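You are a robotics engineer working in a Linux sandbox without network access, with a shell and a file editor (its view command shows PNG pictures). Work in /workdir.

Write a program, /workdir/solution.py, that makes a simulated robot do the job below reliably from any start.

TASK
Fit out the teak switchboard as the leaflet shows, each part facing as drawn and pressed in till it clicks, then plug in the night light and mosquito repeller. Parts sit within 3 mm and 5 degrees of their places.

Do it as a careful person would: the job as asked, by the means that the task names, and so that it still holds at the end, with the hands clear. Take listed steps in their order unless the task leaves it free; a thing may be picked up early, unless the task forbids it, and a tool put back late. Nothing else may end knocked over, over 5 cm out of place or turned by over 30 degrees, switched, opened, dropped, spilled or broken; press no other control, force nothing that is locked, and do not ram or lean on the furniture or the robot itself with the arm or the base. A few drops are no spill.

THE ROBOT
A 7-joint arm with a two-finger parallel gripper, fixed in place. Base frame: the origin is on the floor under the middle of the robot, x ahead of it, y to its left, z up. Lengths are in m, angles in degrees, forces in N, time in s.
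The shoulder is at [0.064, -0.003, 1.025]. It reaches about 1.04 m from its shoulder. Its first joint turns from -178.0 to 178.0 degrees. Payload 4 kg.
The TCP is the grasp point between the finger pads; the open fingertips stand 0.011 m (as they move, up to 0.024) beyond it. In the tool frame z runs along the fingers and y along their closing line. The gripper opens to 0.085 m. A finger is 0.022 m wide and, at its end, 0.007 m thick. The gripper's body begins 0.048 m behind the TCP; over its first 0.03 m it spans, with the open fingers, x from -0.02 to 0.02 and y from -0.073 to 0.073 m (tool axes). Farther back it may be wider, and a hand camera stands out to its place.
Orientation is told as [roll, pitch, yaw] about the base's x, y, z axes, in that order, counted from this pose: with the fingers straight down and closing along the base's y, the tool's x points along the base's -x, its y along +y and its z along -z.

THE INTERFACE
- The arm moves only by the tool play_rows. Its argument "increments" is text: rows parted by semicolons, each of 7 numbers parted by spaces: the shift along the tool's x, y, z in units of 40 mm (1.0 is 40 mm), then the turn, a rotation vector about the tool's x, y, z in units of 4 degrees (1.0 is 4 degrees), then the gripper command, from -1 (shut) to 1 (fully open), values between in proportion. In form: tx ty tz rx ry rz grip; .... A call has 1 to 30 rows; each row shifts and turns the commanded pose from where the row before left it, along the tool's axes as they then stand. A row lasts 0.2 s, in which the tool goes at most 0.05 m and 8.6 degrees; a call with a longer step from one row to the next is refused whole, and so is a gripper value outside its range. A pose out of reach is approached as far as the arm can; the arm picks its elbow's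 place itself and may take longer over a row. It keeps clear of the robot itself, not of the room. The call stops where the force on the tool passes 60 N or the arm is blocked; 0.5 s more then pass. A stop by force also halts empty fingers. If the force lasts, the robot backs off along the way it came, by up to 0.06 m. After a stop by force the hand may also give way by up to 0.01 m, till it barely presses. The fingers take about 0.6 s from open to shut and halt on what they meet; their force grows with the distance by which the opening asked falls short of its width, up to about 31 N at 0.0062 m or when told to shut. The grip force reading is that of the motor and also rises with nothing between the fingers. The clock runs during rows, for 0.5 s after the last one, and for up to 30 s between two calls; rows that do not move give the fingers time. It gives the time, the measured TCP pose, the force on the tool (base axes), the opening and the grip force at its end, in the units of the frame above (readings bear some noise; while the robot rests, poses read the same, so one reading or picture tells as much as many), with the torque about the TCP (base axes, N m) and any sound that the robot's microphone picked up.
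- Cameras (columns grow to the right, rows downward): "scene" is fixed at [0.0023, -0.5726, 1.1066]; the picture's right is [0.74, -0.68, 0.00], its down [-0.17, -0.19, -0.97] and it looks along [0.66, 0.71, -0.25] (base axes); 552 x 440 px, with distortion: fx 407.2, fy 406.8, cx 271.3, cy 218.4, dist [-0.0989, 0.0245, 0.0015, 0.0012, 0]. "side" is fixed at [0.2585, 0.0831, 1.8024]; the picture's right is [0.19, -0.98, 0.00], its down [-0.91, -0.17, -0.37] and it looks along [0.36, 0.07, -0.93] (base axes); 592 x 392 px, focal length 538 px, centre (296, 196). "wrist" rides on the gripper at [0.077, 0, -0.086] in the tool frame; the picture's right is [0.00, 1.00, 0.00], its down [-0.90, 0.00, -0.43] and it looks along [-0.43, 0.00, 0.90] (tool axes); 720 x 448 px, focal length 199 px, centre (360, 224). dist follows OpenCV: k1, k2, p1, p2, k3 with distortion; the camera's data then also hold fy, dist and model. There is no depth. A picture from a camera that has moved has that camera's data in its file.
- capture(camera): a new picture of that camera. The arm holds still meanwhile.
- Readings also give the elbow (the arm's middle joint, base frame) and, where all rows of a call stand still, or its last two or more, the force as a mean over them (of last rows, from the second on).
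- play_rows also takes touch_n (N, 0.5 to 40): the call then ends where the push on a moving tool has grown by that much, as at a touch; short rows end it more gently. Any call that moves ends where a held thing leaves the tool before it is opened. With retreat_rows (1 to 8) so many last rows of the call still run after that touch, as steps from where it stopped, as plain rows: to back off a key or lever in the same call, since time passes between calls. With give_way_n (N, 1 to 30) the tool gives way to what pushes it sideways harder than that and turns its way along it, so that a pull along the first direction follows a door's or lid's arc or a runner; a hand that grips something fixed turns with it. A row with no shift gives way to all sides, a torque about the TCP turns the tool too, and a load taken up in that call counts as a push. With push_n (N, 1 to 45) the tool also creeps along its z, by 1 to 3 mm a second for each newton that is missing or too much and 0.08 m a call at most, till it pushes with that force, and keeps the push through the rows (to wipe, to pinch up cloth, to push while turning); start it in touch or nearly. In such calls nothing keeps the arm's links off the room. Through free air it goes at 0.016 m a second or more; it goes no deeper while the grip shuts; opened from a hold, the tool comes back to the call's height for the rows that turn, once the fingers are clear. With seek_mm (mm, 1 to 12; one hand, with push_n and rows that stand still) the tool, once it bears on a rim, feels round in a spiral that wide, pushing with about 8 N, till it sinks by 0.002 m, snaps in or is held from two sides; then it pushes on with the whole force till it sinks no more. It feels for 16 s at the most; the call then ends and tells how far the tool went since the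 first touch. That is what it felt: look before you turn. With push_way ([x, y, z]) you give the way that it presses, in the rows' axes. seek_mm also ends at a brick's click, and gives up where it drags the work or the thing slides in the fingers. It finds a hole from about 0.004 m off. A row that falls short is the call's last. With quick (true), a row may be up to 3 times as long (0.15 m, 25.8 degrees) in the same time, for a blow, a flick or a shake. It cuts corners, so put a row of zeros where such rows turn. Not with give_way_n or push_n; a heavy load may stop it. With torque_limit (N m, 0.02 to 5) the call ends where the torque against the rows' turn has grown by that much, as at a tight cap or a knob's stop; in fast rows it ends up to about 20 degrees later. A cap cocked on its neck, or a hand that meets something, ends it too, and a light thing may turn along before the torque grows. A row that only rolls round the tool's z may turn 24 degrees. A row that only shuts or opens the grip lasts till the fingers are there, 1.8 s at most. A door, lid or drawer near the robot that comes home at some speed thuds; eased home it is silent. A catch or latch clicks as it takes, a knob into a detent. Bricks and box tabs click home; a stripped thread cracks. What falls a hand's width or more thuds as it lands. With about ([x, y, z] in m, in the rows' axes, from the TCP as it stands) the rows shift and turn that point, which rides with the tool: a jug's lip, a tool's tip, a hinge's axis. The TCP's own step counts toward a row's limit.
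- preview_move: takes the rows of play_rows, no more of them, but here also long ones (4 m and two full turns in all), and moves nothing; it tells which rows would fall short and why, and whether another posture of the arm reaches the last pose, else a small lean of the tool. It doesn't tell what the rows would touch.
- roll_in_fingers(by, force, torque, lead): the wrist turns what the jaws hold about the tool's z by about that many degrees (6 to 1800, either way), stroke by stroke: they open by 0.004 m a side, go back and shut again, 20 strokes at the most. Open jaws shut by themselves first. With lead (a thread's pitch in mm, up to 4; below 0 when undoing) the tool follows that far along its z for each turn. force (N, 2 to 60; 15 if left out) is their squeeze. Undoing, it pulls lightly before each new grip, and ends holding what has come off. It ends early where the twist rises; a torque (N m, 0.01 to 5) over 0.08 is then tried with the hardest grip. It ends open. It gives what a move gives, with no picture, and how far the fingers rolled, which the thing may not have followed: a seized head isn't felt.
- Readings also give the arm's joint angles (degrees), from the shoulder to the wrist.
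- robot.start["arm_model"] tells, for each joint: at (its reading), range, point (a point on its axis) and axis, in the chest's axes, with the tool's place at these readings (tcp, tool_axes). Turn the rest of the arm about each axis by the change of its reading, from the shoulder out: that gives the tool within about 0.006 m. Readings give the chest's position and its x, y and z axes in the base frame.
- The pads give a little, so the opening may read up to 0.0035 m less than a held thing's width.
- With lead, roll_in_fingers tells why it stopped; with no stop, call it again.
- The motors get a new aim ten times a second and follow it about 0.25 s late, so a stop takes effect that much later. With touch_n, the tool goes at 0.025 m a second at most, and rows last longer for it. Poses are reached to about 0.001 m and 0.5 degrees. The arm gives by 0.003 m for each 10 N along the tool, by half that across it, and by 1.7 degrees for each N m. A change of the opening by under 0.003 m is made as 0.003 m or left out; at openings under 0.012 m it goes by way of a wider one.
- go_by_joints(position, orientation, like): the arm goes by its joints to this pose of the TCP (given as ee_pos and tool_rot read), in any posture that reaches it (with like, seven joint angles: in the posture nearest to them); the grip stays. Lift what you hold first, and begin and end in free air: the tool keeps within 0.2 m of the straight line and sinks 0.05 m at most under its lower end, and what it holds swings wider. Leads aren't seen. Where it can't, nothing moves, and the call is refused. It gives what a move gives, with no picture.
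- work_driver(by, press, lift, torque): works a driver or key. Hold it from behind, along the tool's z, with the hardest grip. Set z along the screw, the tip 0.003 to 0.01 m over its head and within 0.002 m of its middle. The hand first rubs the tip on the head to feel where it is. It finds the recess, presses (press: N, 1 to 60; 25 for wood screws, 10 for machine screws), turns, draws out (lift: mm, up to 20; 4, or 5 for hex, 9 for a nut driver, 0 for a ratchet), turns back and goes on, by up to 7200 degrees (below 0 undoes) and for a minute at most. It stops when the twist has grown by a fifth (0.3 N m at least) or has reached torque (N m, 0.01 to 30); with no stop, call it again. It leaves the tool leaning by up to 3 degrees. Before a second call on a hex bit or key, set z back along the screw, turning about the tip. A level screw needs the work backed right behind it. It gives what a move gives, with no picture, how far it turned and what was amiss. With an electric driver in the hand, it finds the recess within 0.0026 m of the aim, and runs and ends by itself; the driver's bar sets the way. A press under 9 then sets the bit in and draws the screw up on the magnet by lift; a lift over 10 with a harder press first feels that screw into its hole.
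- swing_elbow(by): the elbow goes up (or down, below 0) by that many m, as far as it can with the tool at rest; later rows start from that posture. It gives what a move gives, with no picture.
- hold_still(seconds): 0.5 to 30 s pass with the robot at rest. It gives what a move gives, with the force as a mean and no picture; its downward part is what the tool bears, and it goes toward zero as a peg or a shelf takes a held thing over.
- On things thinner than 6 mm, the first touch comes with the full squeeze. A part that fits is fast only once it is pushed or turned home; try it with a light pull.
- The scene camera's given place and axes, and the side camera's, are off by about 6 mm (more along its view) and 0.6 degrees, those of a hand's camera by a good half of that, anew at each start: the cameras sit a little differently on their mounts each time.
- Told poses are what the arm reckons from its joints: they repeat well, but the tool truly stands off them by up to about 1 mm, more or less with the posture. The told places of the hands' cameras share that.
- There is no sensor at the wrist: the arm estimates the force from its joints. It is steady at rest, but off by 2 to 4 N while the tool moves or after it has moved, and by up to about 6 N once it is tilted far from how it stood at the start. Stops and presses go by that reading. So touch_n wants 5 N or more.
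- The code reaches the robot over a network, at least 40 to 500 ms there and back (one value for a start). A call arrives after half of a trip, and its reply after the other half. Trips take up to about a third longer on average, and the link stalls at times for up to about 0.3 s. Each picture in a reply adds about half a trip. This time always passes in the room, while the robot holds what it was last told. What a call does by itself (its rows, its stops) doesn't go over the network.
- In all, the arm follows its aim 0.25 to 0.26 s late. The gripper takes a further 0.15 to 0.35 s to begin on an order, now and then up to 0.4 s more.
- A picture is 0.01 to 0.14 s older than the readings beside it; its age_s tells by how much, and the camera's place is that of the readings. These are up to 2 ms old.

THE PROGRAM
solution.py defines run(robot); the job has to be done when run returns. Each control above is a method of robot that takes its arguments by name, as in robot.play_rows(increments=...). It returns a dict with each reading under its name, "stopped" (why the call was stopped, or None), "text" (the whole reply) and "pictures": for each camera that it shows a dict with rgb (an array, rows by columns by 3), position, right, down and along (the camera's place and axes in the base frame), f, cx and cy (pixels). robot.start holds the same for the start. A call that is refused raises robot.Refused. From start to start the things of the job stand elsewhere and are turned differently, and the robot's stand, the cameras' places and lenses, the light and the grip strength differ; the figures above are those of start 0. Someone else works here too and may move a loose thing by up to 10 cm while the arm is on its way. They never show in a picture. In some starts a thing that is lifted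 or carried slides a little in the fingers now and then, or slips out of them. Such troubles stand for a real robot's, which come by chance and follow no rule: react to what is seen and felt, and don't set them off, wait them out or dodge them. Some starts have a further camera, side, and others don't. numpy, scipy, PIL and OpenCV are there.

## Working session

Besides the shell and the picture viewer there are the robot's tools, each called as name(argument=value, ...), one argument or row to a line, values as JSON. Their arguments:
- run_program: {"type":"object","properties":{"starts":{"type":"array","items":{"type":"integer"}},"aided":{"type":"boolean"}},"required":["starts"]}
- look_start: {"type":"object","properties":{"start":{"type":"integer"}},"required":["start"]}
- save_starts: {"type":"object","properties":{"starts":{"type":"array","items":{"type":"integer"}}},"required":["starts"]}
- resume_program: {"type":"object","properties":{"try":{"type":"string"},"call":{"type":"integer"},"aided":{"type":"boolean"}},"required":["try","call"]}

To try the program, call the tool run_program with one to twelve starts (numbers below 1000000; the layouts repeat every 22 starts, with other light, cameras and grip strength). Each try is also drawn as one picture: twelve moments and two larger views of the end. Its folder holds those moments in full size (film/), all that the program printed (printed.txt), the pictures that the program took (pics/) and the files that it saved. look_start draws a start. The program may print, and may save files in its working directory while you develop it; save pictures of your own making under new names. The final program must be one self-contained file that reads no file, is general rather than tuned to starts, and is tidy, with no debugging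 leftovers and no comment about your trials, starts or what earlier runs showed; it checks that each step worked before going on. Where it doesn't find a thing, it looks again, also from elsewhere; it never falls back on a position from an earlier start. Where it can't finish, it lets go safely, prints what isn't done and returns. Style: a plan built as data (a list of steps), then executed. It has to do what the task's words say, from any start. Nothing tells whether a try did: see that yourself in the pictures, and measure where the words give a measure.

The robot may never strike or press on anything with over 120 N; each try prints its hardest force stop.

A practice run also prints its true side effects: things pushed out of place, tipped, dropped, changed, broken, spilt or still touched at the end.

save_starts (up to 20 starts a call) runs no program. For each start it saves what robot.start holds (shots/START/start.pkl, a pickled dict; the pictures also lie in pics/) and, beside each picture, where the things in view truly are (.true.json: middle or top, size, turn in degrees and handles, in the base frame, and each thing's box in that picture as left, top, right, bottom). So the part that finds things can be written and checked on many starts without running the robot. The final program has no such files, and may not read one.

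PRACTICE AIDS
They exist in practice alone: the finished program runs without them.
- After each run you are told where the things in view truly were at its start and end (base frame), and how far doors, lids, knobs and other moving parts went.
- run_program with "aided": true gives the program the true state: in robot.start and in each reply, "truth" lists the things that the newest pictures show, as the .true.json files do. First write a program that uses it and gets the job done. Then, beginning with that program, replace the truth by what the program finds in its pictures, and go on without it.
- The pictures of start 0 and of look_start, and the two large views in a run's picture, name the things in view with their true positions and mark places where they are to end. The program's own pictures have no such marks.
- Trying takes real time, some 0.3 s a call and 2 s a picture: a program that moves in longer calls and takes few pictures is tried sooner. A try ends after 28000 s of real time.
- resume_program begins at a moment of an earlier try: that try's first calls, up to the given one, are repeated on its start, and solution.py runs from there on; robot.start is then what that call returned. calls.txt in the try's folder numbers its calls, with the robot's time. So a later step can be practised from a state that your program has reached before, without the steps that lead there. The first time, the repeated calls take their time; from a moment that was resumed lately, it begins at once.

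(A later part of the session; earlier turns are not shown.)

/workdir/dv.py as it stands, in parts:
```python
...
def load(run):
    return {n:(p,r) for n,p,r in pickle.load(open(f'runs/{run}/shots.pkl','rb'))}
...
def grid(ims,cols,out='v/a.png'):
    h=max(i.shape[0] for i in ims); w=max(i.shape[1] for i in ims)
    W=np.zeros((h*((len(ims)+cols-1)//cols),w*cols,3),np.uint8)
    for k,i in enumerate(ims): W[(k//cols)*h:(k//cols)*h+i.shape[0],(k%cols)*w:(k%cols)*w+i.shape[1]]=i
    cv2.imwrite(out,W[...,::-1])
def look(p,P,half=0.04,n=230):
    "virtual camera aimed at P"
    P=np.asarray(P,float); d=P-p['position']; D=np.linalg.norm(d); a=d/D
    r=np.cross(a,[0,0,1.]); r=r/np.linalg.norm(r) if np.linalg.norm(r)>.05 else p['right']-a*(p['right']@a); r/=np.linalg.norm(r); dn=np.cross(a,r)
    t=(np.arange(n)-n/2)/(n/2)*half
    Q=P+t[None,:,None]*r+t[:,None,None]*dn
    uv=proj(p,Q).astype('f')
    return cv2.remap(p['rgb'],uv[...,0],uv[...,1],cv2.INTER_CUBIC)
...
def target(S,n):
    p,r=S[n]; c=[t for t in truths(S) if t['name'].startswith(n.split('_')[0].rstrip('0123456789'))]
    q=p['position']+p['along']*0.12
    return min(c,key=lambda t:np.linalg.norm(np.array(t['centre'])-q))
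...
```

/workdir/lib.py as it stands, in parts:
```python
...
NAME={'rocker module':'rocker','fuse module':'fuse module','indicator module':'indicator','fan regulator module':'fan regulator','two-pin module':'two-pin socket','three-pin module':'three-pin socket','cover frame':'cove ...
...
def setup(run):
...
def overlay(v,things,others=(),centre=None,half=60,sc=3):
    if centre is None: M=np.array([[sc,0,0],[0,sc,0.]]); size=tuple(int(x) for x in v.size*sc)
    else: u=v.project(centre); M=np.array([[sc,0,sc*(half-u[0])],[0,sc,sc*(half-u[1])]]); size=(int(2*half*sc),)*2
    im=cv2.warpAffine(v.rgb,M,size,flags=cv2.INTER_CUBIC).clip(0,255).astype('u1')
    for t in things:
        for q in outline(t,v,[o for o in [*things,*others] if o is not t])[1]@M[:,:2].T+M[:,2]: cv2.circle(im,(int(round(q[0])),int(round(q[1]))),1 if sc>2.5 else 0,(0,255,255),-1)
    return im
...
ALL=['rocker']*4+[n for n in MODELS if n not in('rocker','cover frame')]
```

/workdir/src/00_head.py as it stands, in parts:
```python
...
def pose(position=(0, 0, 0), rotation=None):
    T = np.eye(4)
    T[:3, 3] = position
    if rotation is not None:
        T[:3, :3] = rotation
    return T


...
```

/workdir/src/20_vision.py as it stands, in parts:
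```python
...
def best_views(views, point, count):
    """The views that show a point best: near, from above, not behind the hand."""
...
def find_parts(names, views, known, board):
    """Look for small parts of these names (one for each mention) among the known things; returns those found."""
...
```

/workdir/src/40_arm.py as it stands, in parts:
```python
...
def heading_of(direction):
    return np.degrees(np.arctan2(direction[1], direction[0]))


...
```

```bash
cd /workdir && cat src/20_vision.py src/40_arm.py lib.py
```

```text
# ---------------------------------------------------------------- pictures

class View:
    """A picture of the hand camera, with the pose it was taken from."""

    def __init__(self, picture, tool, opening):
        self.rgb = picture["rgb"].astype(np.float32)
        self.focal, self.centre = picture["f"], np.array([picture["cx"], picture["cy"]]) - 0.5
        self.size = np.array(self.rgb.shape[1::-1])
        u, _, vt = np.linalg.svd(np.c_[picture["right"], picture["down"], picture["along"]])
        self.told = self.camera = pose(picture["position"], u @ vt)
        self.tool, self.opening = tool, opening
        self.hand = Thing("hand", hand_model(opening, 5), tool)
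        self.balance(np.ones(3))

    def correct(self, mount_error):
        self.camera = self.told @ mount_error
        self.hand = Thing("hand", hand_model(self.opening, 1.2), self.tool)

    def balance(self, gain):
        level = np.minimum(self.rgb * gain, 255 * gain.min()) * min(1, 1 / gain.min() ** 0.5)
        self.code = (np.minimum(level, 255) // 6).astype(np.int32) @ np.array([LEVELS ** 2, LEVELS, 1], np.int32)

    def balance_on_mat(self, things):
        mat = self.render(things, stride=6)[0] == COLOUR_NAMES.index("mat")
        pixels = self.rgb[::6, ::6][mat]
        if len(pixels) > 150:
            light = pixels.sum(1)
            lit = pixels[(light >= np.percentile(light, 45)) & (light <= np.percentile(light, 85))]
            self.balance(np.array(COLOURS["mat"][0]) / np.median(lit, axis=0))

    @property
    def eye(self):
        return self.camera[:3, 3]

    def project(self, points):
        local = (points - self.eye) @ self.camera[:3, :3]
        return local[..., :2] / np.maximum(local[..., 2:], 1e-3) * self.focal + self.centre

    def depth(self, point):
        return (point - self.eye) @ self.camera[:3, 2]

    def inside(self, pixels, border=0):
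        return np.all((pixels >= border) & (pixels < self.size - 1 - border), axis=-1)

    def trace(self, things, pixels):
        """What each pixel should show: its colour, its nearness (1 / depth), the thing and the solid."""
        rays = np.c_[(pixels - self.centre) / self.focal, np.ones(len(pixels))] @ self.camera[:3, :3].T
        ways = unit(rays)
        colour, nearness = np.full(len(rays), OTHER), np.zeros(len(rays))
        owner, piece = np.full(len(rays), -1), np.full(len(rays), -1)
        for number, thing in enumerate([*things, self.hand]):
            to = thing.middle - self.eye
            chosen = np.flatnonzero((ways @ to) ** 2 >= to @ to - thing.model.radius ** 2)
            if len(chosen):
                back = inverse(thing.pose)
                index, near = cast(thing.model.solids, apply(back, self.eye), rays[chosen] @ back[:3, :3].T)
                first = near > nearness[chosen]
                chosen, index = chosen[first], index[first]
                colour[chosen] = np.array([COLOUR_NAMES.index(s.colour) for s in thing.model.solids])[index]
                nearness[chosen], owner[chosen], piece[chosen] = near[first], number, index
        return colour, nearness, owner, piece

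    def render(self, things, low=(0, 0), high=None, stride=1):
        high = self.size if high is None else high
        u, v = np.meshgrid(np.arange(low[0], high[0], stride), np.arange(low[1], high[1], stride))
        return [layer.reshape(u.shape) for layer in self.trace(things, np.c_[u.ravel(), v.ravel()].astype(float))]

    def evidence(self, colour, expected, code):
        """How much better a colour explains these pixels than what is expected there."""
        usual = np.maximum(COLOUR_TABLE[expected, code], COLOUR_TABLE[COLOUR_NAMES.index("mat"), code] - 1.5)
        return np.clip(COLOUR_TABLE[colour, code] - usual, -4, 4) * (expected != HAND)


class Window:
    """The evidence for the colours of a model in the part of a picture around a point."""

    def __init__(self, view, model, point, others, reach=0.015):
        self.view, self.model = view, model
        corners = view.project(point + (model.radius + reach) * 1.1 * DIRECTIONS[::6])
        self.low = np.clip(corners.min(0), 0, view.size - 2).astype(int)
        self.high = np.clip(corners.max(0), self.low + 2, view.size).astype(int)
        expected, self.nearness = view.render(others, self.low, self.high)[:2]
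        code = view.code[self.low[1]:self.high[1], self.low[0]:self.high[0]]
        self.open = (expected != HAND) & (self.nearness * (view.depth(point) - 0.6 * model.radius) < 1)
        self.maps = np.array([view.evidence(c, expected, code) * self.open for c in model.colours])
        self.scale = view.focal / max(view.depth(point), 0.03)

    def blurred(self, blur):
        maps = [cv2.GaussianBlur(m, (0, 0), max(0.5, blur * self.scale)) for m in self.maps.astype(np.float32)]
        return np.pad(maps, ((0, 0), (1, 1), (1, 1)))

    def rough(self, maps, rotations, origins, count, shifts=np.zeros((1, 3))):
        """Evidence (times m^2) for many poses at once, each at several shifts, from a few surface points."""
        points, colours, areas = self.model.silhouettes
        middles = origins + rotations @ self.model.middle
        seen_from = (np.einsum("nij,ni->nj", rotations, self.view.eye - middles) @ DIRECTIONS.T).argmax(1)
        pixels = self.view.project(points[seen_from, :count] @ rotations.transpose(0, 2, 1) + origins[:, None])
        pixels = (pixels - self.low + 1.5).astype(np.float32)
        layer = colours[seen_from, :count] * maps[0].size
        height, width = maps.shape[1:]
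        scores = []
        for du, dv in self.view.project(middles.mean(0) + shifts) - self.view.project(middles.mean(0)):
            u = np.clip(pixels[..., 0] + np.float32(du), 0, width - 1).astype(np.int32)
            v = np.clip(pixels[..., 1] + np.float32(dv), 0, height - 1).astype(np.int32)
            scores.append(maps.take(layer + v * width + u).mean(1))
        return np.array(scores).T * areas[seen_from, None]

    def exact(self, thing):
        """Evidence and area (both times m^2) of the pixels that the thing would cover."""
        colour, nearness, owner, _ = self.view.render([thing], self.low, self.high)
        v, u = np.nonzero((owner == 0) & self.open & (nearness > 0.99 * self.nearness))
        if not len(u):
            return np.zeros(2)
        slant = self.view.depth(thing.middle) / np.linalg.norm(thing.middle - self.view.eye)
        gained = self.maps[np.searchsorted(self.model.colours, colour[v, u]), v, u]
        return np.array([gained.sum(), len(u)]) * slant / self.scale ** 2


# ---------------------------------------------------------------- fitting outlines

def outline(thing, view, others):
    """Points on the thing's visible outlines: in its own frame, as pixels, their outward normals, their colours."""
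    parts = []
    for number, solid in enumerate(thing.model.solids):
        world = apply(thing.pose, solid.points)
        depth, pixels = view.depth(world), view.project(world)
        if depth.min() < 0.005:
            continue
        a = cv2.convexHull(pixels.astype(np.float32), returnPoints=False)[:, 0]
        b = np.roll(a, -1)
        side = pixels[b] - pixels[a]
        length = np.linalg.norm(side, axis=1) + 1e-9
        ends = np.cumsum(length)
        step = max(2.0, ends[-1] / 400)
        along = np.arange(step / 2, ends[-1], step)
        k = np.searchsorted(ends, along)
        share = 1 - (ends[k] - along) / length[k]
        true_share = share * depth[a[k]] / (share * depth[a[k]] + (1 - share) * depth[b[k]])
        local = solid.points[a[k]] + true_share[:, None] * (solid.points[b[k]] - solid.points[a[k]])
        parts.append(np.c_[local, pixels[a[k]] + share[:, None] * side[k], side[k, ::-1] * [1, -1] / length[k, None],
                           np.full(len(k), number)])
    rows = np.vstack(parts) if parts else np.zeros((0, 8))
    rows = rows[view.inside(rows[:, 3:5], 8)]
    pixels, normals = rows[:, 3:5], rows[:, 5:7]
    colour, nearness, owner, piece = (layer.reshape(2, -1) for layer in view.trace(
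        [thing, *others], np.vstack([pixels - 1.2 * normals, pixels + 1.5 * normals])))
    good = (owner[0] == 0) & (piece[0] == rows[:, 7]) & (colour[0] != colour[1]) & (colour[1] != HAND)
    return rows[good, :3], pixels[good], normals[good], colour[0, good]


def find_edges(thing, view, others, reach):
    """Look across each outline for the true edge: the points (own frame), the edge's pixels and the normals."""
    points, pixels, normals, colours = outline(thing, view, others)
    if not len(points):
        return points, pixels, normals
    offsets = np.arange(-reach - 2, reach + 2.01, 0.5)
    line = (pixels[:, None] + offsets[:, None] * normals[:, None]).astype(np.float32)
    beside = (0.7 * normals[:, None, ::-1] * [1, -1]).astype(np.float32)
    profile = sum(cv2.remap(view.rgb, line + k * beside, None, cv2.INTER_CUBIC) for k in (-1, 0, 1)) / 3
    nearest = np.clip(np.rint(line).astype(int), 0, view.size - 1)
    likely = COLOUR_TABLE[colours[:, None], view.code[nearest[..., 1], nearest[..., 0]]]
    step = np.linalg.norm(profile[:, 5:-1] - profile[:, 1:-5], axis=2)
    middle, offsets = step[:, 1:-1], offsets[4:-4]
    peak = (middle >= step[:, :-2]) & (middle >= step[:, 2:]) & (middle > 12)
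    fitting = np.clip(likely[:, :-8] - likely[:, 8:], -1.5, 2.5)
    merit = np.where(peak, 0.5 * np.log(middle + 1) + 0.5 * fitting - 0.7 * (offsets / reach) ** 2, -np.inf)
    rows, k = np.flatnonzero(peak.any(1)), merit.argmax(1)[peak.any(1)]
    before, best, after = step[rows, k], step[rows, k + 1], step[rows, k + 2]
    found = offsets[k] + 0.25 * (before - after) / np.minimum(before - 2 * best + after, -1e-6)
    return points[rows], pixels[rows] + found[:, None] * normals[rows], normals[rows]


def edge_errors(view, at, edges):
    """Pixels between outline and edges, and how they grow with a twist of the thing and of the camera."""
    points, pixels, normals = edges
    relative = inverse(view.camera) @ at
    seen = apply(relative, points)
    flat = seen[:, :2] / seen[:, 2:]
    errors = ((flat * view.focal + view.centre - pixels) * normals).sum(1)
    slope = np.c_[normals, -(normals * flat).sum(1)] * view.focal / seen[:, 2:]
    own = slope @ relative[:3, :3]
    return errors, np.c_[own, np.cross(points, own)], -np.c_[slope, np.cross(seen, slope)]


def edge_weights(errors, reach):
    """Stray edges count little, and since neighbours err alike a picture counts as some forty edge points."""
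    return 1 / (1 + (errors / (0.25 * reach)) ** 2) / (0.15 * reach) ** 2 * min(1.0, 40 / max(len(errors), 1))


def spread(millimetres, degrees):
    return np.r_[np.multiply(millimetres, MM) * np.ones(3), np.radians(degrees) * np.ones(3)]


def fit(thing, views, others, sigma=spread(10, 20), frame=None, prior=None, reaches=(4, 3, 2, 2)):
    """Move a thing's outlines onto the edges in the views. It is held to a prior pose by sigma, in a frame's axes."""
    at = thing.pose
    prior = at if prior is None else prior
    axes = np.eye(3) if frame is None else frame[:3, :3].T @ prior[:3, :3]
    hold = np.kron(np.eye(2), axes) / sigma[:, None]
    for reach in reaches:
        found = [find_edges(thing.at(at), view, others, reach) for view in views]
        for _ in range(4):
            A, b = hold.T @ hold, -hold.T @ hold @ to_twist(inverse(prior) @ at)
            for view, edges in zip(views, found):
                errors, J, _ = edge_errors(view, at, edges)
                weighted = J.T * edge_weights(errors, reach)
                A, b = A + weighted @ J, b - weighted @ errors
            at = at @ from_twist(np.linalg.solve(A, b))
    return thing.at(at)


def outline_share(thing, views, others):
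    """The share of a thing's visible outlines that lie on edges."""
    close = total = 0
    for view in views:
        total += len(outline(thing, view, others)[0])
        close += np.sum(abs(edge_errors(view, thing.pose, find_edges(thing, view, others, 2))[0]) < 1.0)
    return close / max(total, 20)


def calibrate(case, views, others):
    """Fit the level case and the camera's error on its mount together; returns both."""
    at, mount, free = case.pose, np.eye(4), [0, 1, 2, 5]
    hold = np.diag(np.r_[np.zeros(4), spread(4, 0.5) ** -2])
    for reach in (12, 8, 5, 3, 2, 2):
        found = [find_edges(case.at(at), view, others, reach) for view in views]
        for _ in range(5):
            A, b = hold.copy(), -hold @ np.r_[np.zeros(4), to_twist(mount)]
            for view, edges in zip(views, found):
                errors, own, camera = edge_errors(view, at, edges)
                J = np.c_[own[:, free], camera]
                weighted = J.T * edge_weights(errors, reach) * 4
                A, b = A + weighted @ J, b - weighted @ errors
            step = np.linalg.solve(A + 1e-3 * np.eye(10), b)
            at, mount = at @ from_twist(np.r_[step[:3], 0, 0, step[3]]), mount @ from_twist(step[4:])
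            for view in views:
                view.camera = view.told @ mount
    return case.at(at), mount


# ---------------------------------------------------------------- finding things

Sighting = namedtuple("Sighting", "thing evidence match")
ANY_TURN = np.array([Rotation.align_vectors([d], [Z])[0].as_matrix() @ turn(Z, a)
                     for d in sphere_points(110) for a in range(0, 360, 20)])


def best_views(views, point, count):
    """The views that show a point best: near, from above, not behind the hand."""
    def merit(view):
        pixel = view.project(point)
        if not view.inside(pixel, 15) or view.trace([], pixel[None])[0][0] == HAND:
            return 0
        to = view.eye - point
        return to[2] / (to @ to)
    return [view for worth, view in sorted(((merit(v), v) for v in views), key=lambda p: -p[0])[:count] if worth > 0]


def judge(thing, windows):
    evidence, area = sum(window.exact(thing) for window in windows)
    return Sighting(thing, evidence / len(windows), evidence / max(area, 2e-4))


def climb(windows, at, shift, angle, rounds=9):
    """Improve a pose by trying many small changes of it, less and less bold. Returns the pose and its evidence."""
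    rng, middle = np.random.default_rng(1), windows[0].model.middle
    maps = [window.blurred(1.2 * MM) for window in windows]
    rotation, centre = at[:3, :3], apply(at, middle)
    for k in range(rounds):
        twists = rng.normal(size=(140, 6)) * spread(shift / MM, angle) * 0.76 ** k
        twists[0] = 0
        rotations = Rotation.from_rotvec(twists[:, 3:]).as_matrix() @ rotation
        origins = centre + twists[:, :3] - rotations @ middle
        scores = sum(w.rough(m, rotations, origins, 160)[:, 0] for w, m in zip(windows, maps))
        best = twists[np.argsort(-scores)[:7]].mean(0)
        rotation, centre = Rotation.from_rotvec(best[3:]).as_matrix() @ rotation, centre + best[:3]
    return pose(centre - rotation @ middle, rotation), scores.max() / len(windows)


def face(thing, views, others, windows):
    """Fit a thing in each of the turns that look alike. Returns the best, and its lead in evidence over the next."""
    fitted = fit(thing, views, others)
    turned = [fit(fitted.at(fitted.pose @ T), views, others, reaches=(3, 2)) for T in thing.model.alike[1:]]
    ranked = sorted((judge(t, windows) for t in [fitted, *turned]), key=lambda s: -s.evidence)
    return ranked[0], ranked[0].evidence - ranked[1].evidence if turned else np.inf


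def search(name, point, views, others, least=0.0):
    """The pose, in any turn, that best explains a spot of the part's main colour; None if it has too little."""
    model, views = MODELS[name], best_views(views, point, 4)
    if not views:
        return None
    windows = [Window(view, model, point, others, 0.025) for view in views]
    origins = point - ANY_TURN @ model.solids[0].middle
    shifts = np.array(list(itertools.product((-6, 0, 6), (-6, 0, 6), (-12, -4, 4)))) * MM
    scores = sum(w.rough(w.blurred(2.5 * MM), ANY_TURN, origins, 48, shifts) for w in windows)
    best, starts = scores.max(1), []
    if best.max() / len(views) <= least:
        return None
    for _ in range(5):
        k = best.argmax()
        starts.append(climb(windows, pose(origins[k] + shifts[scores[k].argmax()], ANY_TURN[k]), 4 * MM, 12))
        for T in model.same + model.alike:
            best[np.einsum("nij,ij->n", ANY_TURN, ANY_TURN[k] @ T[:3, :3]) > 1 + 2 * np.cos(0.7)] = -np.inf
    starts.sort(key=lambda s: -s[1])
    fitted = [judge(fit(Thing(name, model, at), views, others), windows)
              for at, score in starts[:3] if score >= 0.85 * starts[0][1]]
    if not fitted:
        return None
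    return face(max(fitted, key=lambda s: s.evidence).thing, views, others, windows)[0]


def spots(colour, views, backdrops, board, count):
    """Points over the table where the views agree on a colour that nothing known explains."""
    cell = 3 * MM
    x, y = np.meshgrid(np.arange(-0.52, 0.66, cell), np.arange(-0.28, 0.2, cell))
    heights = np.array([-42, -32, -22, -12, 0, 14]) * MM
    grid = apply(board, np.stack([np.stack([x, y, np.full_like(x, z)], -1) for z in heights]))
    total, weights = 0, 0
    for view, (expected, nearness) in zip(views, backdrops):
        pixels = view.project(grid)
        u, v = np.moveaxis(np.clip(pixels / 2, 0, view.size // 2 - 1).astype(int), -1, 0)
        to = view.eye - grid
        weight = (to[..., 2] / np.linalg.norm(to, axis=-1)) ** 3 * view.inside(pixels)
        weight *= (expected[v, u] != HAND) & (nearness[v, u] * (view.depth(grid) - 0.02) < 1)
        total = total + weight * view.evidence(COLOUR_NAMES.index(colour), expected, view.code[::2, ::2])[v, u]
        weights = weights + weight
    layers = np.array([cv2.GaussianBlur(layer, (0, 0), 1.8) for layer in np.maximum(total / (weights + 0.2), -1)])
    strength, found = layers.max(0), []
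    while len(found) < count and strength.max() > 0.25:
        row, column = np.unravel_index(strength.argmax(), strength.shape)
        found.append(grid[layers[:, row, column].argmax(), row, column])
        strength[np.hypot(x - x[row, column], y - y[row, column]) < 0.028] = -np.inf
    return found


def overlap(a, b):
    """Whether two things would stand in each other."""
    inside = apply(inverse(b.pose) @ a.pose, [s.middle for s in a.model.solids if not s.mark])
    boxes = [s for s in b.model.solids if not s.mark]
    return any(np.all(abs(inside - s.middle) < s.half + 2 * MM, axis=1).any() for s in boxes)


def find_parts(names, views, known, board):
    """Look for small parts of these names (one for each mention) among the known things; returns those found."""
    backdrops = [view.render(known, stride=2)[:2] for view in views]
    colours = [MODELS[name].solids[0].colour for name in names]
    places = {c: spots(c, views, backdrops, board, colours.count(c) + (5 if c == "white" else 2)) for c in set(colours)}
    sightings = [search(name, point, views, known, least=4e-4) for name in sorted(set(names))
                 for point in places[MODELS[name].solids[0].colour]]
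    wanted, found = list(names), []
    for thing, _, match in sorted(filter(None, sightings), key=lambda s: -s.evidence * max(s.match, 0)):
        if thing.name in wanted and match > 1.0 and not any(overlap(thing, t) or overlap(t, thing) for t in found):
            wanted.remove(thing.name)
            found.append(thing)
    return found


# ---------------------------------------------------------------- arm

TOOL_ZERO = np.diag([-1.0, 1.0, -1.0])


def read_pose(reading):
    rotation = Rotation.from_euler("xyz", reading["tool_rot"], degrees=True).as_matrix()
    return pose(reading["ee_pos"], rotation @ TOOL_ZERO)


def aim(heading, lean=0.0):
    """Tool axes: fingers down, the camera on the side of the heading, the fingers leaning that way (degrees)."""
    return turn(Z, heading) @ turn(Y, -lean) @ np.diag([1.0, -1.0, -1.0])


def heading_of(direction):
    return np.degrees(np.arctan2(direction[1], direction[0]))


class Kinematics:
    """The arm's joints, from the model that the robot gives at the start."""

    def __init__(self, start):
        model = start["arm_model"]
        self.zero, self.limits = np.radians(model["at"]), np.radians(model["range"])
        self.points = np.array(model["point"]) + start["chest position"]
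        self.axes = unit(np.array(model["axis"]))
        self.cross = np.array([np.cross(np.eye(3), axis) for axis in self.axes])
        self.tool = read_pose(start)
        self.shoulder = self.points[1]
        self.upper = np.linalg.norm(self.points[3] - self.points[1])
        self.fore = np.linalg.norm(self.points[5] - self.points[3])
        self.hand = np.linalg.norm(self.tool[:3, 3] - self.points[5])

    def forward(self, joints):
        T, points, axes = np.eye(4), [], []
        for point, axis, K, angle in zip(self.points, self.axes, self.cross, joints - self.zero):
            points.append(apply(T, point))
            axes.append(T[:3, :3] @ axis)
            R = np.eye(3) + np.sin(angle) * K + (1 - np.cos(angle)) * K @ K
            T = T @ pose(point - R @ point, R)
        return T @ self.tool, np.array(points), np.array(axes)

    def solve(self, goal):
        """Joints with the elbow up that reach the goal with room to spare, or None."""
        wrist = goal[:3, 3] - self.hand * goal[:3, 2] - self.shoulder
        span = np.linalg.norm(wrist)
        if not 0.29 < span < self.upper + self.fore - 0.006:
            return None
        bend = np.arccos((span ** 2 - self.upper ** 2 - self.fore ** 2) / (2 * self.upper * self.fore))
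        swing = np.arctan2(wrist[1], wrist[0])
        lift = np.arccos(wrist[2] / span) - np.arcsin(self.fore * np.sin(bend) / span)
        forearm = Rotation.from_euler("ZY", [swing, lift + bend]).as_matrix()
        finger = forearm.T @ goal[:3, 2]
        roll, pitch = -np.arctan2(finger[1], finger[0]), np.arccos(finger[2])
        for side in sorted((0, 1), key=lambda s: abs(wrap(roll + s * np.pi))):
            joints = np.array([swing, lift, 0, bend, wrap(roll + side * np.pi), pitch * (1 - 2 * side), 0])
            reached, _, axes = self.forward(joints)
            joints[6] = axes[6] @ to_twist(pose(rotation=goal[:3, :3] @ reached[:3, :3].T))[3:]
            joints = self.polish(joints, goal)
            if joints is not None and np.all(abs(joints - self.limits.mean(1)) < np.ptp(self.limits, axis=1) / 2 - 0.09):
                return joints
        return None

    def polish(self, joints, goal):
        for _ in range(12):
            reached, points, axes = self.forward(joints)
            twist = Rotation.from_matrix(goal[:3, :3] @ reached[:3, :3].T).as_rotvec()
            error = np.r_[goal[:3, 3] - reached[:3, 3], 0.3 * twist]
            if np.linalg.norm(error) < 3e-4:
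                return wrap(joints)
            J = np.vstack([np.cross(axes, reached[:3, 3] - points).T, 0.3 * axes.T]) * [1, 1, 0.3, 1, 1, 1, 1]
            joints = joints + J.T @ np.linalg.solve(J @ J.T + 1e-5 * np.eye(6), error) * [1, 1, 0.3, 1, 1, 1, 1]
        return None


def wrap(angle):
    return (angle + np.pi) % (2 * np.pi) - np.pi


class Arm:
    """The robot's controls in terms of tool poses."""

    def __init__(self, robot):
        self.robot, self.kinematics, self.grip = robot, Kinematics(robot.start), 1.0
        self.take(robot.start)

    def take(self, reading):
        self.reading, self.tool = reading, read_pose(reading)
        self.joints, self.opening = np.radians(reading["joint angles"]), reading["opening"]
        self.force = np.array(reading["contact_force"])
        return reading

    def rows(self, start, goal, step):
        distance, angle = apart(start, goal)
        count = int(max(1, np.ceil(distance / step), np.ceil(angle / min(8.0, 1 + 500 * step))))
        poses = [between(start, goal, i / count) for i in range(count + 1)]
        return [to_twist(inverse(a) @ b) for a, b in zip(poses, poses[1:])]

    def play(self, rows, **options):
        """Play rows of shift and turn; tell whether they were stopped."""
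        scale = np.repeat([1 / 0.04, np.degrees(1) / 4], 3)
        lines = [" ".join(f"{v:.5f}" for v in (*(row * scale), self.grip)) for row in rows]
        for first in range(0, len(lines), 30):
            if self.take(self.robot.play_rows(increments="; ".join(lines[first:first + 30]), **options))["stopped"]:
                return True
        return False

    def glide(self, *goals, step=0.03, rest=1, **options):
        """Go along straight lines; tell whether something stopped the tool."""
        poses = [self.tool, *goals]
        rows = [row for a, b in zip(poses, poses[1:]) for row in self.rows(a, b, step)]
        return self.play(rows + [np.zeros(6)] * rest, **options)

    def settle(self, goal, lift=6 * MM):
        """Come to a pose exactly. The joints stick on tiny moves, so each try comes down from above."""
        for _ in range(3):
            self.glide(shifted(goal, Z * lift), goal, step=2 * MM, rest=2)
            off = goal[:3, 3] - self.tool[:3, 3]
            if np.linalg.norm(off[:2]) < 0.35 * MM and abs(off[2]) < MM and apart(goal, self.tool)[1] < 0.5:
                return

    def swing(self, goal, joints):
        angles = Rotation.from_matrix(goal[:3, :3] @ TOOL_ZERO).as_euler("xyz", degrees=True)
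        try:
            self.take(self.robot.go_by_joints(position=goal[:3, 3].tolist(), orientation=angles.tolist(),
                                              like=np.degrees(joints).tolist()))
        except self.robot.Refused:
            self.glide(goal)

    def open_to(self, opening):
        self.grip = float(np.clip(opening / 0.0425 - 1, -1, 1))
        self.play([np.zeros(6)])

    def rest(self, seconds=0.5):
        self.take(self.robot.hold_still(seconds=seconds))


import glob,pickle,time,sys,json
import dv
for f in sorted(glob.glob('/workdir/src/[0-9]*.py')): exec(compile(open(f).read(),f,'exec'))
np.set_printoptions(suppress=True,linewidth=170)
NAME={'rocker module':'rocker','fuse module':'fuse module','indicator module':'indicator','fan regulator module':'fan regulator','two-pin module':'two-pin socket','three-pin module':'three-pin socket','cover frame':'cover frame','porcelain fuse carrier':'fuse carrier','regulator cap':'regulator cap','night light':'night light','mosquito repeller':'mosquito repeller'}
MOUNT=pose([0.077,0,-0.086],np.c_[[0,1,0],[-0.9021,0,-0.4314],[-0.4314,0,0.9021]])
def views_of(run):
    S=dv.load(run); V={}
    for n,(p,r) in S.items():
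        if 'dist' in p: continue
        v=View(p,np.eye(4),r.get('opening',0.085)); V[n]=View(p,r.get('tool',v.told@inverse(MOUNT)),r.get('opening',0.085))
    return V,dv.truths(S)
def setup(run):
    V,T=views_of(run); fr=[t for t in T if t['name']=='cover frame'][0]
    B=pose(fr['centre'],turn(Z,fr['yaw']))@pose([0,0.13,0.03]); case=Thing('case',CASE,B)
    cv=[v for n,v in V.items() if n.startswith('case')]
    for v in cv: v.balance_on_mat([case,Thing('bench',BENCH,B)])
    case,H=calibrate(case,cv,[]); B=case.pose
    known=[case,Thing('bench',BENCH,B),Thing('sur',SURROUNDINGS,B),Thing('cover frame',MODELS['cover frame'],B@pose([0,-0.13,-0.036]))]
    for v in V.values(): v.correct(H); v.balance_on_mat(known)
    return V,T,known,H
def overlay(v,things,others=(),centre=None,half=60,sc=3):
    if centre is None: M=np.array([[sc,0,0],[0,sc,0.]]); size=tuple(int(x) for x in v.size*sc)
    else: u=v.project(centre); M=np.array([[sc,0,sc*(half-u[0])],[0,sc,sc*(half-u[1])]]); size=(int(2*half*sc),)*2
    im=cv2.warpAffine(v.rgb,M,size,flags=cv2.INTER_CUBIC).clip(0,255).astype('u1')
    for t in things:
        for q in outline(t,v,[o for o in [*things,*others] if o is not t])[1]@M[:,:2].T+M[:,2]: cv2.circle(im,(int(round(q[0])),int(round(q[1]))),1 if sc>2.5 else 0,(0,255,255),-1)
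    return im
def tw(T): return (to_twist(T)*[1e3,1e3,1e3,57.3,57.3,57.3]).round(2)
ALL=['rocker']*4+[n for n in MODELS if n not in('rocker','cover frame')]
```

```bash
cd /workdir && cat dv.py dim0.py dim1.py t3.py dev_collect.py tab.py; cat shots/0/pics/000_side.true.json | head -60; ls shots/0 shots/0/pics
```

```text
import pickle,numpy as np,cv2
def load(run):
    return {n:(p,r) for n,p,r in pickle.load(open(f'runs/{run}/shots.pkl','rb'))}
def proj(p,P):
    d=np.asarray(P)-p['position']; z=d@p['along']
    return np.stack([d@p['right']/z*p['f']+p['cx'],d@p['down']/z*p['f']+p['cy']],-1)
def crop(p,P,half=60,sc=3):
    u,v=proj(p,P); M=np.array([[sc,0,sc*(half-u)],[0,sc,sc*(half-v)]])
    return cv2.warpAffine(p['rgb'],M,(2*half*sc,2*half*sc),flags=cv2.INTER_CUBIC)
def grid(ims,cols,out='v/a.png'):
    h=max(i.shape[0] for i in ims); w=max(i.shape[1] for i in ims)
    W=np.zeros((h*((len(ims)+cols-1)//cols),w*cols,3),np.uint8)
    for k,i in enumerate(ims): W[(k//cols)*h:(k//cols)*h+i.shape[0],(k%cols)*w:(k%cols)*w+i.shape[1]]=i
    cv2.imwrite(out,W[...,::-1])
def look(p,P,half=0.04,n=230):
    "virtual camera aimed at P"
    P=np.asarray(P,float); d=P-p['position']; D=np.linalg.norm(d); a=d/D
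    r=np.cross(a,[0,0,1.]); r=r/np.linalg.norm(r) if np.linalg.norm(r)>.05 else p['right']-a*(p['right']@a); r/=np.linalg.norm(r); dn=np.cross(a,r)
    t=(np.arange(n)-n/2)/(n/2)*half
    Q=P+t[None,:,None]*r+t[:,None,None]*dn
    uv=proj(p,Q).astype('f')
    return cv2.remap(p['rgb'],uv[...,0],uv[...,1],cv2.INTER_CUBIC)
def truths(S):
    T={}
    for n,(p,r) in S.items():
        for t in r.get('truth',[]): T[(t['name'],round(t['centre'][0],2),round(t['centre'][1],2))]=t
    return list(T.values())
def target(S,n):
    p,r=S[n]; c=[t for t in truths(S) if t['name'].startswith(n.split('_')[0].rstrip('0123456789'))]
    q=p['position']+p['along']*0.12
    return min(c,key=lambda t:np.linalg.norm(np.array(t['centre'])-q))
def ortho(p,o,ex,ey,w,h,res):
    U,V=np.meshgrid(np.arange(-w,w,res),np.arange(h,-h,-res))
    uv=proj(p,np.asarray(o)+U[...,None]*np.asarray(ex)+V[...,None]*np.asarray(ey)).astype('f')
    return cv2.remap(p['rgb'],uv[...,0],uv[...,1],cv2.INTER_CUBIC)
# dev: parametrised models, dims fitted to pictures
exec(open('/workdir/src/00_head.py').read()); exec(open('/workdir/src/10_solid.py').read())
import dv,pickle
R0=np.diag([-1.,1,-1])
class V:
    def __init__(s,p):
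        s.img=p['rgb'].astype('f'); s.f=p['f']; s.c=np.array([p['cx'],p['cy']])
        u,_,vt=np.linalg.svd(np.c_[p['right'],p['down'],p['along']]); s.T0=pose(p['position'],u@vt); s.T=s.T0; s.off=0
    def proj(s,Pc): return Pc[...,:2]/Pc[...,2:]*s.f+s.c+s.off
    def rays(s,uv): return np.c_[(uv-s.c-s.off)/s.f,np.ones(len(uv))]
def outline(solids,T,v,step=2.5,use=None):
    C=inverse(v.T)@T; out=[]
    for i,s in enumerate(solids):
        if use is not None and i not in use: continue
        Pc=apply(C,s.points)
        if Pc[:,2].min()<0.01: continue
        uv=v.proj(Pc); h=cv2.convexHull(uv.astype('f'),returnPoints=False)[:,0]; a,b=h,np.roll(h,-1)
        d=uv[b]-uv[a]; L=np.linalg.norm(d,axis=1)+1e-9; cum=np.r_[0,np.cumsum(L)]
        t=np.arange(step/2,cum[-1],step); k=np.searchsorted(cum,t)-1; fr=(t-cum[k])/L[k]
        q=uv[a[k]]+fr[:,None]*d[k]
        fr=fr/Pc[b[k],2]/(fr/Pc[b[k],2]+(1-fr)/Pc[a[k],2])
        n=np.c_[d[k,1],-d[k,0]]/L[k,None]
        out.append(np.c_[np.full(len(t),i),a[k],b[k],fr,q,n])
    if not out: return np.zeros((0,8))
    o=np.vstack(out); o=o[(o[:,4]>8)&(o[:,4]<712)&(o[:,5]>8)&(o[:,5]<250)]
    Ci=inverse(C); col=np.array([s.colour for s in solids]+['none'])
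    ins,_=cast(solids,Ci[:3,3],v.rays(o[:,4:6]-1.2*o[:,6:8])@Ci[:3,:3].T)
    ous,_=cast(solids,Ci[:3,3],v.rays(o[:,4:6]+1.2*o[:,6:8])@Ci[:3,:3].T)
    return o[(ins==o[:,0])&(col[ous]!=col[ins])]
def search(v,o,L):
    s=np.arange(-L-1.5,L+1.51,0.5); n=o[:,6:8]; t=np.c_[-n[:,1],n[:,0]]
    prof=0
    for k in (-1,0,1):
        q=(o[:,None,4:6]+s[None,:,None]*n[:,None]+k*0.7*t[:,None]).astype('f')
        prof=prof+cv2.remap(v.img,q[...,0],q[...,1],cv2.INTER_CUBIC)/3
    g=np.linalg.norm(prof[:,4:]-prof[:,:-4],axis=2); s=s[2:-2]
    peak=(g[:,1:-1]>=g[:,:-2])&(g[:,1:-1]>=g[:,2:])
    sc=peak*np.sqrt(g[:,1:-1])*np.exp(-0.5*(s[1:-1]/L*1.2)**2); k=sc.argmax(1)+1; r=np.arange(len(k))
    a,b,c=g[r,k-1],g[r,k],g[r,k+1]
    d=s[k]+0.25*(a-c)/np.minimum(a-2*b+c,-1e-6)
    ok=(sc.max(1)>0)&(b>14)
    o=o.copy(); o[:,4:6]+=d[:,None]*n
    return o[ok]
def pts(solids,o):
    P=np.zeros((len(o),3))
    for i,s in enumerate(solids):
        m=o[:,0]==i; P[m]=s.points[o[m,1].astype(int)]*(1-o[m,3:4])+s.points[o[m,2].astype(int)]*o[m,3:4]
    return P
def res(P,T,v,o): return ((v.proj(apply(inverse(v.T)@T,P))-o[:,4:6])*o[:,6:8]).sum(1)
def draw(solids,T,v,half=60,sc=4,centre=None):
    o=outline(solids,T,v,1.0); u=v.proj(apply(inverse(v.T)@T,np.zeros(3) if centre is None else centre))
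    M=np.array([[sc,0,sc*(half-u[0])],[0,sc,sc*(half-u[1])]]); im=cv2.warpAffine(v.img,M,(2*half*sc,2*half*sc),flags=cv2.INTER_CUBIC).clip(0,255).astype('u1')
    for q in o[:,4:6]@M[:,:2].T+M[:,2]: cv2.circle(im,(int(round(q[0])),int(round(q[1]))),1 if sc>2 else 0,(0,255,255),-1)
    return im
def case_model(d):
    S=[block('teak',d['W'],d['D'],-44,d['zt']),patch('grey',d['gw'],d['gd'],max(d['zt'],0)+0.0)]
    for i in range(9): S.append(patch('hole',d['ww'] if i in(4,8) else d['nw'],d['sd'],0.1,d[f's{i}']))
    return S
CASE=dict(W=336,D=88,zt=0,gw=306,gd=60,ww=44.6,nw=20.6,sd=38.6,**{f's{i}':x for i,x in enumerate([-128,-102,-76,-50,-12,26,52,78,116])})
exec(open('dim0.py').read())
from scipy.optimize import least_squares
out={}
for run,c,yaw in [('006_start11',[0.617,0.14,0.791],-90),('006_start8',[0.585,0.358,0.791],-45)]:
    S=dv.load(run); vs=[V(S[n][0]) for n in S if n.startswith('case') or n in('sv2','sv3','sv4')]
    T=pose(c,turn(Z,yaw)); H=np.eye(4); d=dict(CASE); off=np.zeros(2)
    for it,L in enumerate([8,6,4,3,2,2,2,2]):
        free=[k for k in d if k not in('zt',)] if it>3 else []
        for v in vs: v.T=v.T0@H; v.off=off
        sol=case_model(d); obs=[search(v,outline(sol,T,v,4),L) for v in vs]
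        P0=[pts(sol,o) for o in obs]; dP=[[pts(s2,o)-p for o,p in zip(obs,P0)] for s2 in [case_model({**d,k:d[k]+1}) for k in free]]
        def f(x):
            r=[]
            for j,(v,o) in enumerate(zip(vs,obs)):
                v.T=v.T0@H@from_twist(x[6:12]*1e-3); v.off=off+x[12:14]*(it>3)
                r.append(res(P0[j]+sum(x[14+k]*dP[k][j] for k in range(len(free))),T@from_twist(x[:6]*1e-3),v,o))
            return np.r_[np.concatenate(r),x*0.01,[(d[k]+x[14+i]-CASE[k])*3 for i,k in enumerate(free) if k in('s0',)]]
        r=least_squares(f,np.zeros(14+len(free)),loss='cauchy',f_scale=L/4); x=r.x
        T=T@from_twist(x[:6]*1e-3); H=H@from_twist(x[6:12]*1e-3); off=off+x[12:14]*(it>3)
        for i,k in enumerate(free): d[k]+=x[14+i]
        print(it,np.median(abs(r.fun)).round(3),len(r.fun),T[:3,3].round(4),Rotation.from_matrix(T[:3,:3]).as_euler('xyz',degrees=True).round(2),(to_twist(H)*[1e3,1e3,1e3,57.3,57.3,57.3]).round(2),off.round(2))
    print({k:round(float(x),2) for k,x in d.items()})
    print([np.median(abs(res(pts(sol,o),T,v,o))).round(2) for v,o in zip(vs,obs)])
    out[run]=(T,H,off)
    dv.grid([draw(sol,T,vs[k],220,2) for k in (4,10)],2)
pickle.dump(out,open('cal.pkl','wb'))
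t=__import__('time').time()
from lib import *
print('import',time.time()-t)
for s in range(22,33):
    V,T,known,H=setup(f'009_start{s}')
    print(s,tw(H),known[0].pose[:3,3].round(4),round(heading_of(known[0].pose[:3,0]),2),round(outline_share(known[0],[V[f'case{i}'] for i in range(5)],[]),2))
print(time.time()-t)
dv.grid([overlay(V[n],known,sc=1.3) for n in ['sv0','sv3','sv6','case2']],2)
import pickle
def run(robot):
    arm=Arm(robot); shots=[]
    def cap(n):
        r=robot.capture(camera='wrist'); shots.append((n,r['pictures']['wrist'],dict(truth=r['truth'],tool=arm.tool,opening=arm.opening)))
    def go(T,direct=False):
        q=arm.kinematics.solve(T)
        if q is None: print('no ik',T[:3,3]); return False
        if direct: arm.glide(T,rest=2)
        else: arm.swing(T,q); arm.rest()
        if apart(T,arm.tool)[0]>0.002: print('off',apart(T,arm.tool),np.degrees(q).round(),arm.reading['joint angles'],arm.reading['stopped'])
        return True
    go(pose([0.50,0.10,1.08],aim(11,12))); cap('top')
    fr=[t for t in robot.start['truth']+shots[0][2]['truth'] if t['name']=='cover frame'][0]
    B=pose(fr['centre'],turn(Z,fr['yaw']))@pose([0,0.13,0.03])
    def cam_at(x,y,z,h,l):
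        R=aim(h,l); return B@pose(np.array([x,y,z])-R@[0.077,0,-0.086],R)
    for i,(x,h,l) in enumerate([(0.0,90,22),(0.02,0,0),(0.06,0,-25),(-0.02,180,0),(-0.06,180,-25)]):
        go(cam_at(x,0,0.15 if l>=0 else 0.10,h,l)); cap(f'case{i}')
    k=0
    for y,xs in [(0.0,[-0.36,-0.18,0.18,0.36]),(-0.16,[0.36,0.18,0,-0.18,-0.36])]:
        for x in xs:
            for l in (12,22,32):
                if go(cam_at(x,y,0.18,90,l),k>0): cap(f'sv{k}'); k+=1; break
    pickle.dump(shots,open('shots.pkl','wb'))
import json,pickle,glob
for s in range(22):
    st=pickle.load(open(f'shots/{s}/start.pkl','rb'))
    seen={}
    for f in glob.glob(f'shots/{s}/pics/*.true.json'):
        for t in json.load(open(f))['things']:
            seen[(t['name'],tuple(t['centre']))]=t
    print('START',s,st['ee_pos'],st['tool_rot'],'sh',st['arm_model']['point'][1],st['chest position'],len(seen))
    print('   '+'; '.join(f"{t['name'].split()[0][:5]} {t['centre'][0]:.2f},{t['centre'][1]:.2f},{t['centre'][2]:.3f} y{t['yaw']:.0f} t{t['tilt']}" for k,t in sorted(seen.items())))
{"time_s": 0.0, "things": [{"name": "rocker module", "centre": [0.577, 0.415, 0.767], "size": [0.023, 0.045, 0.04], "yaw": -90.0, "tilt": 0, "foot_top_z": [0.747, 0.787], "box": [155, 201, 174, 227]}, {"name": "rocker module", "centre": [0.629, 0.472, 0.758], "size": [0.023, 0.045, 0.04], "yaw": 129.0, "tilt": 90, "foot_top_z": [0.747, 0.77], "box": [134, 175, 160, 201]}, {"name": "rocker module", "centre": [0.529, -0.127, 0.758], "size": [0.023, 0.045, 0.04], "yaw": -148.0, "tilt": 90, "foot_top_z": [0.747, 0.77], "box": [412, 272, 441, 301]}, {"name": "rocker module", "centre": [0.692, -0.165, 0.758], "size": [0.023, 0.045, 0.04], "yaw": 134.0, "tilt": 90, "foot_top_z": [0.747, 0.77], "box": [438, 200, 466, 227]}, {"name":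 "fuse module", "centre": [0.698, 0.397, 0.758], "size": [0.023, 0.045, 0.036], "yaw": -46.0, "tilt": 85, "foot_top_z": [0.745, 0.771], "box": [177, 154, 201, 180]}, {"name": "indicator module", "centre": [0.668, 0.344, 0.758], "size": [0.023, 0.045, 0.038], "yaw": 64.0, "tilt": 85, "foot_top_z": [0.745, 0.771], "box": [197, 170, 224, 196]}, {"name": "fan regulator module", "centre": [0.568, 0.505, 0.77], "size": [0.047, 0.045, 0.047], "yaw": -96.0, "tilt": 0, "foot_top_z": [0.747, 0.794], "box": [105, 196, 138, 225]}, {"name": "two-pin module", "centre": [0.633, -0.077, 0.758], "size": [0.023, 0.045, 0.036], "yaw": 7.0, "tilt": 85, "foot_top_z": [0.745, 0.771], "box": [394, 223, 419, 244]}, {"name": "three-pin module", "centre": [0.482, -0.02, 0.757], "size": [0.047, 0.045, 0.036], "yaw": 102.0, "tilt": 79, "foot_top_z": [0.731, 0.782], "box": [356, 288, 383, 313]}, {"name": "cover frame", "centre": [0.587, 0.14, 0.761], "size": [0.312, 0.059, 0.012], "yaw": -90.0, "tilt": 0, "foot_top_z": [0.755, 0.767], "box": [220, 208, 376, 263]}, {"name": "porcelain fuse carrier", "centre": [0.739, 0.52, 0.758], "size": [0.021, 0.042, 0.038], "yaw": 1.0, "tilt": 102, "foot_top_z": [0.744, 0.772], "box": [130, 131, 151, 148]}, {"name": "regulator cap", "centre": [0.597, -0.285, 0.756], "size": [0.026, 0.026, 0.018], "yaw": -176.0, "tilt": 0, "foot_top_z": [0.747, 0.765], "box": [500, 261, 516, 276]}, {"name": "night light", "centre": [0.759, -0.105, 0.782], "size": [0.033, 0.04, 0.066], "yaw": -90.0, "tilt": 0, "foot_top_z": [0.749, 0.814], "box": [421, 164, 439, 187]}, {"name": "mosquito repeller", "centre": [0.826, -0.269, 0.767], "size": [0.04, 0.042, 0.05], "yaw": 14.0, "tilt": 90, "foot_top_z": [0.747, 0.787], "box": [494, 150, 520, 176]}]}shots/0:
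pics
start.pkl

shots/0/pics:
000_scene.json
000_scene.png
000_scene.true.json
000_side.json
000_side.png
000_side.true.json
000_wrist.json
000_wrist.png
000_wrist.true.json
```

View /workdir/start0/pics/000_side.png

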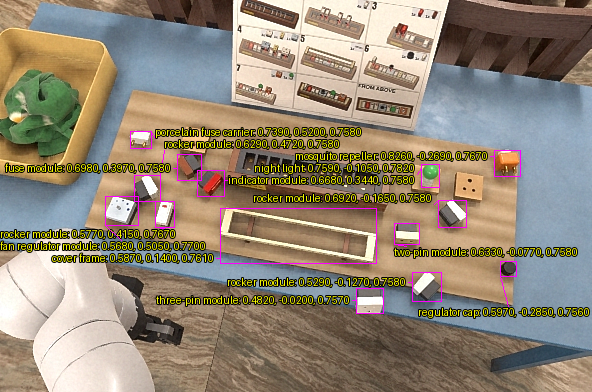

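```bash
cd /workdir && cat > t4.py <<'EOF'
from lib import *
def report(found,T):
    used=set(); bad=0
    for t in T:
        n=NAME.get(t['name'])
        if n is None or n=='cover frame': continue
        c=[f for f in found if f.name==n]
        if not c: print('  MISSING',n,t['centre'],t['tilt']); bad+=1; continue
        f=min(c,key=lambda f:np.linalg.norm(f.middle-t['centre']))
        d=(f.middle-t['centre'])*1e3; tilt=np.degrees(np.arccos(f.pose[2,2]))
        flag='' if np.linalg.norm(d)<4 and abs(tilt-t['tilt'])<8 else '  <<<<<'
        bad+=bool(flag)
        print('  %-18s d %s tilt %3.0f/%3d yaw %4.0f/%4.0f%s'%(n,d.round(1),tilt,t['tilt'],heading_of(f.pose[:3,0]),t['yaw'],flag))
    return bad
if __name__=='__main__':
  for s in map(int,sys.argv[1:]):
    V,T,known,H=setup(f'009_start{s}')
    t=time.time()
    views=[v for n,v in V.items() if n!='top']
    found=find_parts(ALL,views,known,known[0].pose)
    print(s,'time',round(time.time()-t,1)); report(found,T)
    dv.grid([overlay(best_views(views,f.middle,1)[0],[f],known,f.middle,40,3) for f in found],5)
EOF
python3 t4.py 22
```

```text
22 time 37.6
  rocker             d [ 0.1 -0.1 -0.8] tilt   1/  0 yaw  -90/ -90
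  rocker             d [0.1 0.4 0.4] tilt  86/ 90 yaw  124/ 129
  rocker             d [-0.7 -0.2  1.1] tilt  86/ 90 yaw -126/-148
  rocker             d [-1.2 -0.2  0.2] tilt  86/ 90 yaw  117/ 134
  fuse module        d [-0.5 -0.2 -0.7] tilt  81/ 85 yaw  -45/ -46
  indicator          d [-0.1  0.7  0.1] tilt  82/ 85 yaw -112/  64
  fan regulator      d [306.1 -45.    6.4] tilt  39/  0 yaw  -88/ -96  <<<<<
  two-pin socket     d [132.9 474.5  -7.5] tilt   6/ 85 yaw  177/   7  <<<<<
  three-pin socket   d [ 86.5 524.3   6.2] tilt   4/ 79 yaw   83/ 102  <<<<<
  fuse carrier       d [ 0.3 -0.1 -0.3] tilt 102/102 yaw -180/   1
  regulator cap      d [-113.3  274.9  -13.1] tilt 140/  0 yaw   92/-176  <<<<<
  night light        d [-0.7 -1.2 -0.8] tilt   2/  0 yaw   90/ -90
  mosquito repeller  d [-0.1 -5.6 -5.4] tilt  90/ 90 yaw  -75/  14  <<<<<
```

View /workdir/v/a.png

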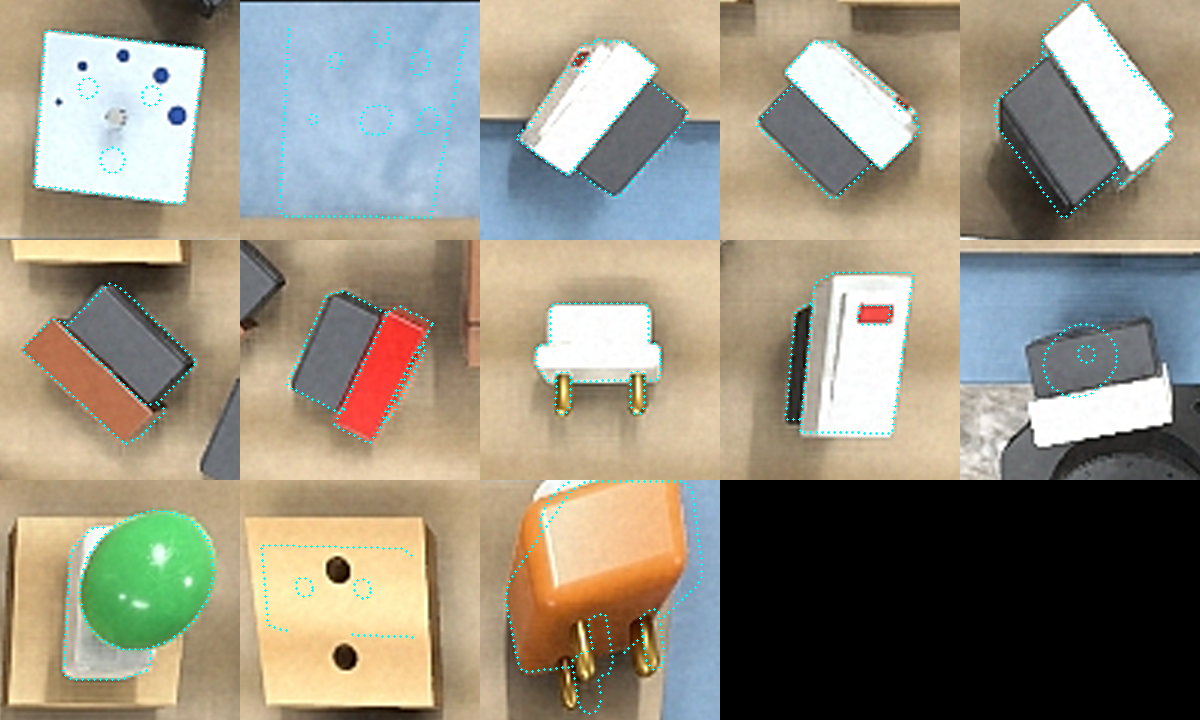

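```bash
cd /workdir && cat > t5.py <<'EOF'
from lib import *
ims=[]
for run in ['006_start11','006_start8']:
    S=dv.load(run); print(list(S))
S=dv.load(sys.argv[1])
for n in S:
    if '_' in n and any(n.startswith(k) for k in sys.argv[2:]):
        t=dv.target(S,n); ims.append(dv.look(S[n][0],t['centre'],0.04,300))
dv.grid(ims,4)
EOF
python3 t5.py 006_start11 mosq night porc regu
```

```text
['top', 'sv0', 'sv1', 'sv2', 'sv3', 'sv4', 'sv5', 'sv6', 'case0', 'case1', 'case2', 'case3', 'case4', 'case5', 'case6', 'case7', 'case8', 'case9', 'case10', 'rocker0_0', 'rocker0_1', 'rocker0_2', 'rocker0_3', 'rocker1_0', 'rocker1_1', 'rocker1_2', 'rocker1_3', 'rocker2_0', 'rocker2_1', 'rocker2_2', 'rocker2_3', 'rocker3_0', 'rocker3_1', 'rocker3_2', 'rocker3_3', 'fuse4_0', 'fuse4_2', 'fuse4_3', 'indicator5_0', 'indicator5_1', 'indicator5_2', 'indicator5_3', 'fan6_0', 'fan6_1', 'fan6_2', 'fan6_3', 'two-pin7_0', 'two-pin7_1', 'two-pin7_2', 'two-pin7_3', 'three-pin8_0', 'three-pin8_1', 'three-pin8_2', 'three-pin8_3', 'porcelain9_0', 'porcelain9_1', 'porcelain9_2', 'porcelain9_3', 'regulator10_0', 'regulator10_1', 'regulator10_2', 'regulator10_3', 'night11_0', 'night11_1', 'night11_2', 'night11_3', 'mosquito12_0', 'mosquito12_1', 'mosquito12_2', 'mosquito12_3']
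['top', 'sv0', 'sv1', 'sv2', 'sv3', 'sv4', 'sv5', 'sv6', 'case0', 'case1', 'case2', 'case3', 'case4', 'case5', 'case6', 'case7', 'case8', 'case9', 'case10', 'rocker0_0', 'rocker0_1', 'rocker0_2', 'rocker0_3', 'rocker1_0', 'rocker1_1', 'rocker1_2', 'rocker1_3', 'rocker2_0', 'rocker2_1', 'rocker2_2', 'rocker2_3', 'rocker3_0', 'rocker3_1', 'rocker3_2', 'rocker3_3', 'fuse4_0', 'fuse4_1', 'fuse4_2', 'fuse4_3', 'indicator5_0', 'indicator5_1', 'indicator5_2', 'indicator5_3', 'fan6_0', 'fan6_1', 'fan6_2', 'fan6_3', 'two-pin7_0', 'two-pin7_1', 'two-pin7_2', 'two-pin7_3', 'three-pin8_0', 'three-pin8_1', 'three-pin8_2', 'three-pin8_3', 'porcelain9_0', 'porcelain9_1', 'porcelain9_2', 'porcelain9_3', 'regulator10_0', 'regulator10_1', 'regulator10_2', 'regulator10_3', 'night11_0', 'night11_1', 'night11_2', 'night11_3', 'mosquito12_0', 'mosquito12_1', 'mosquito12_2', 'mosquito12_3']
```

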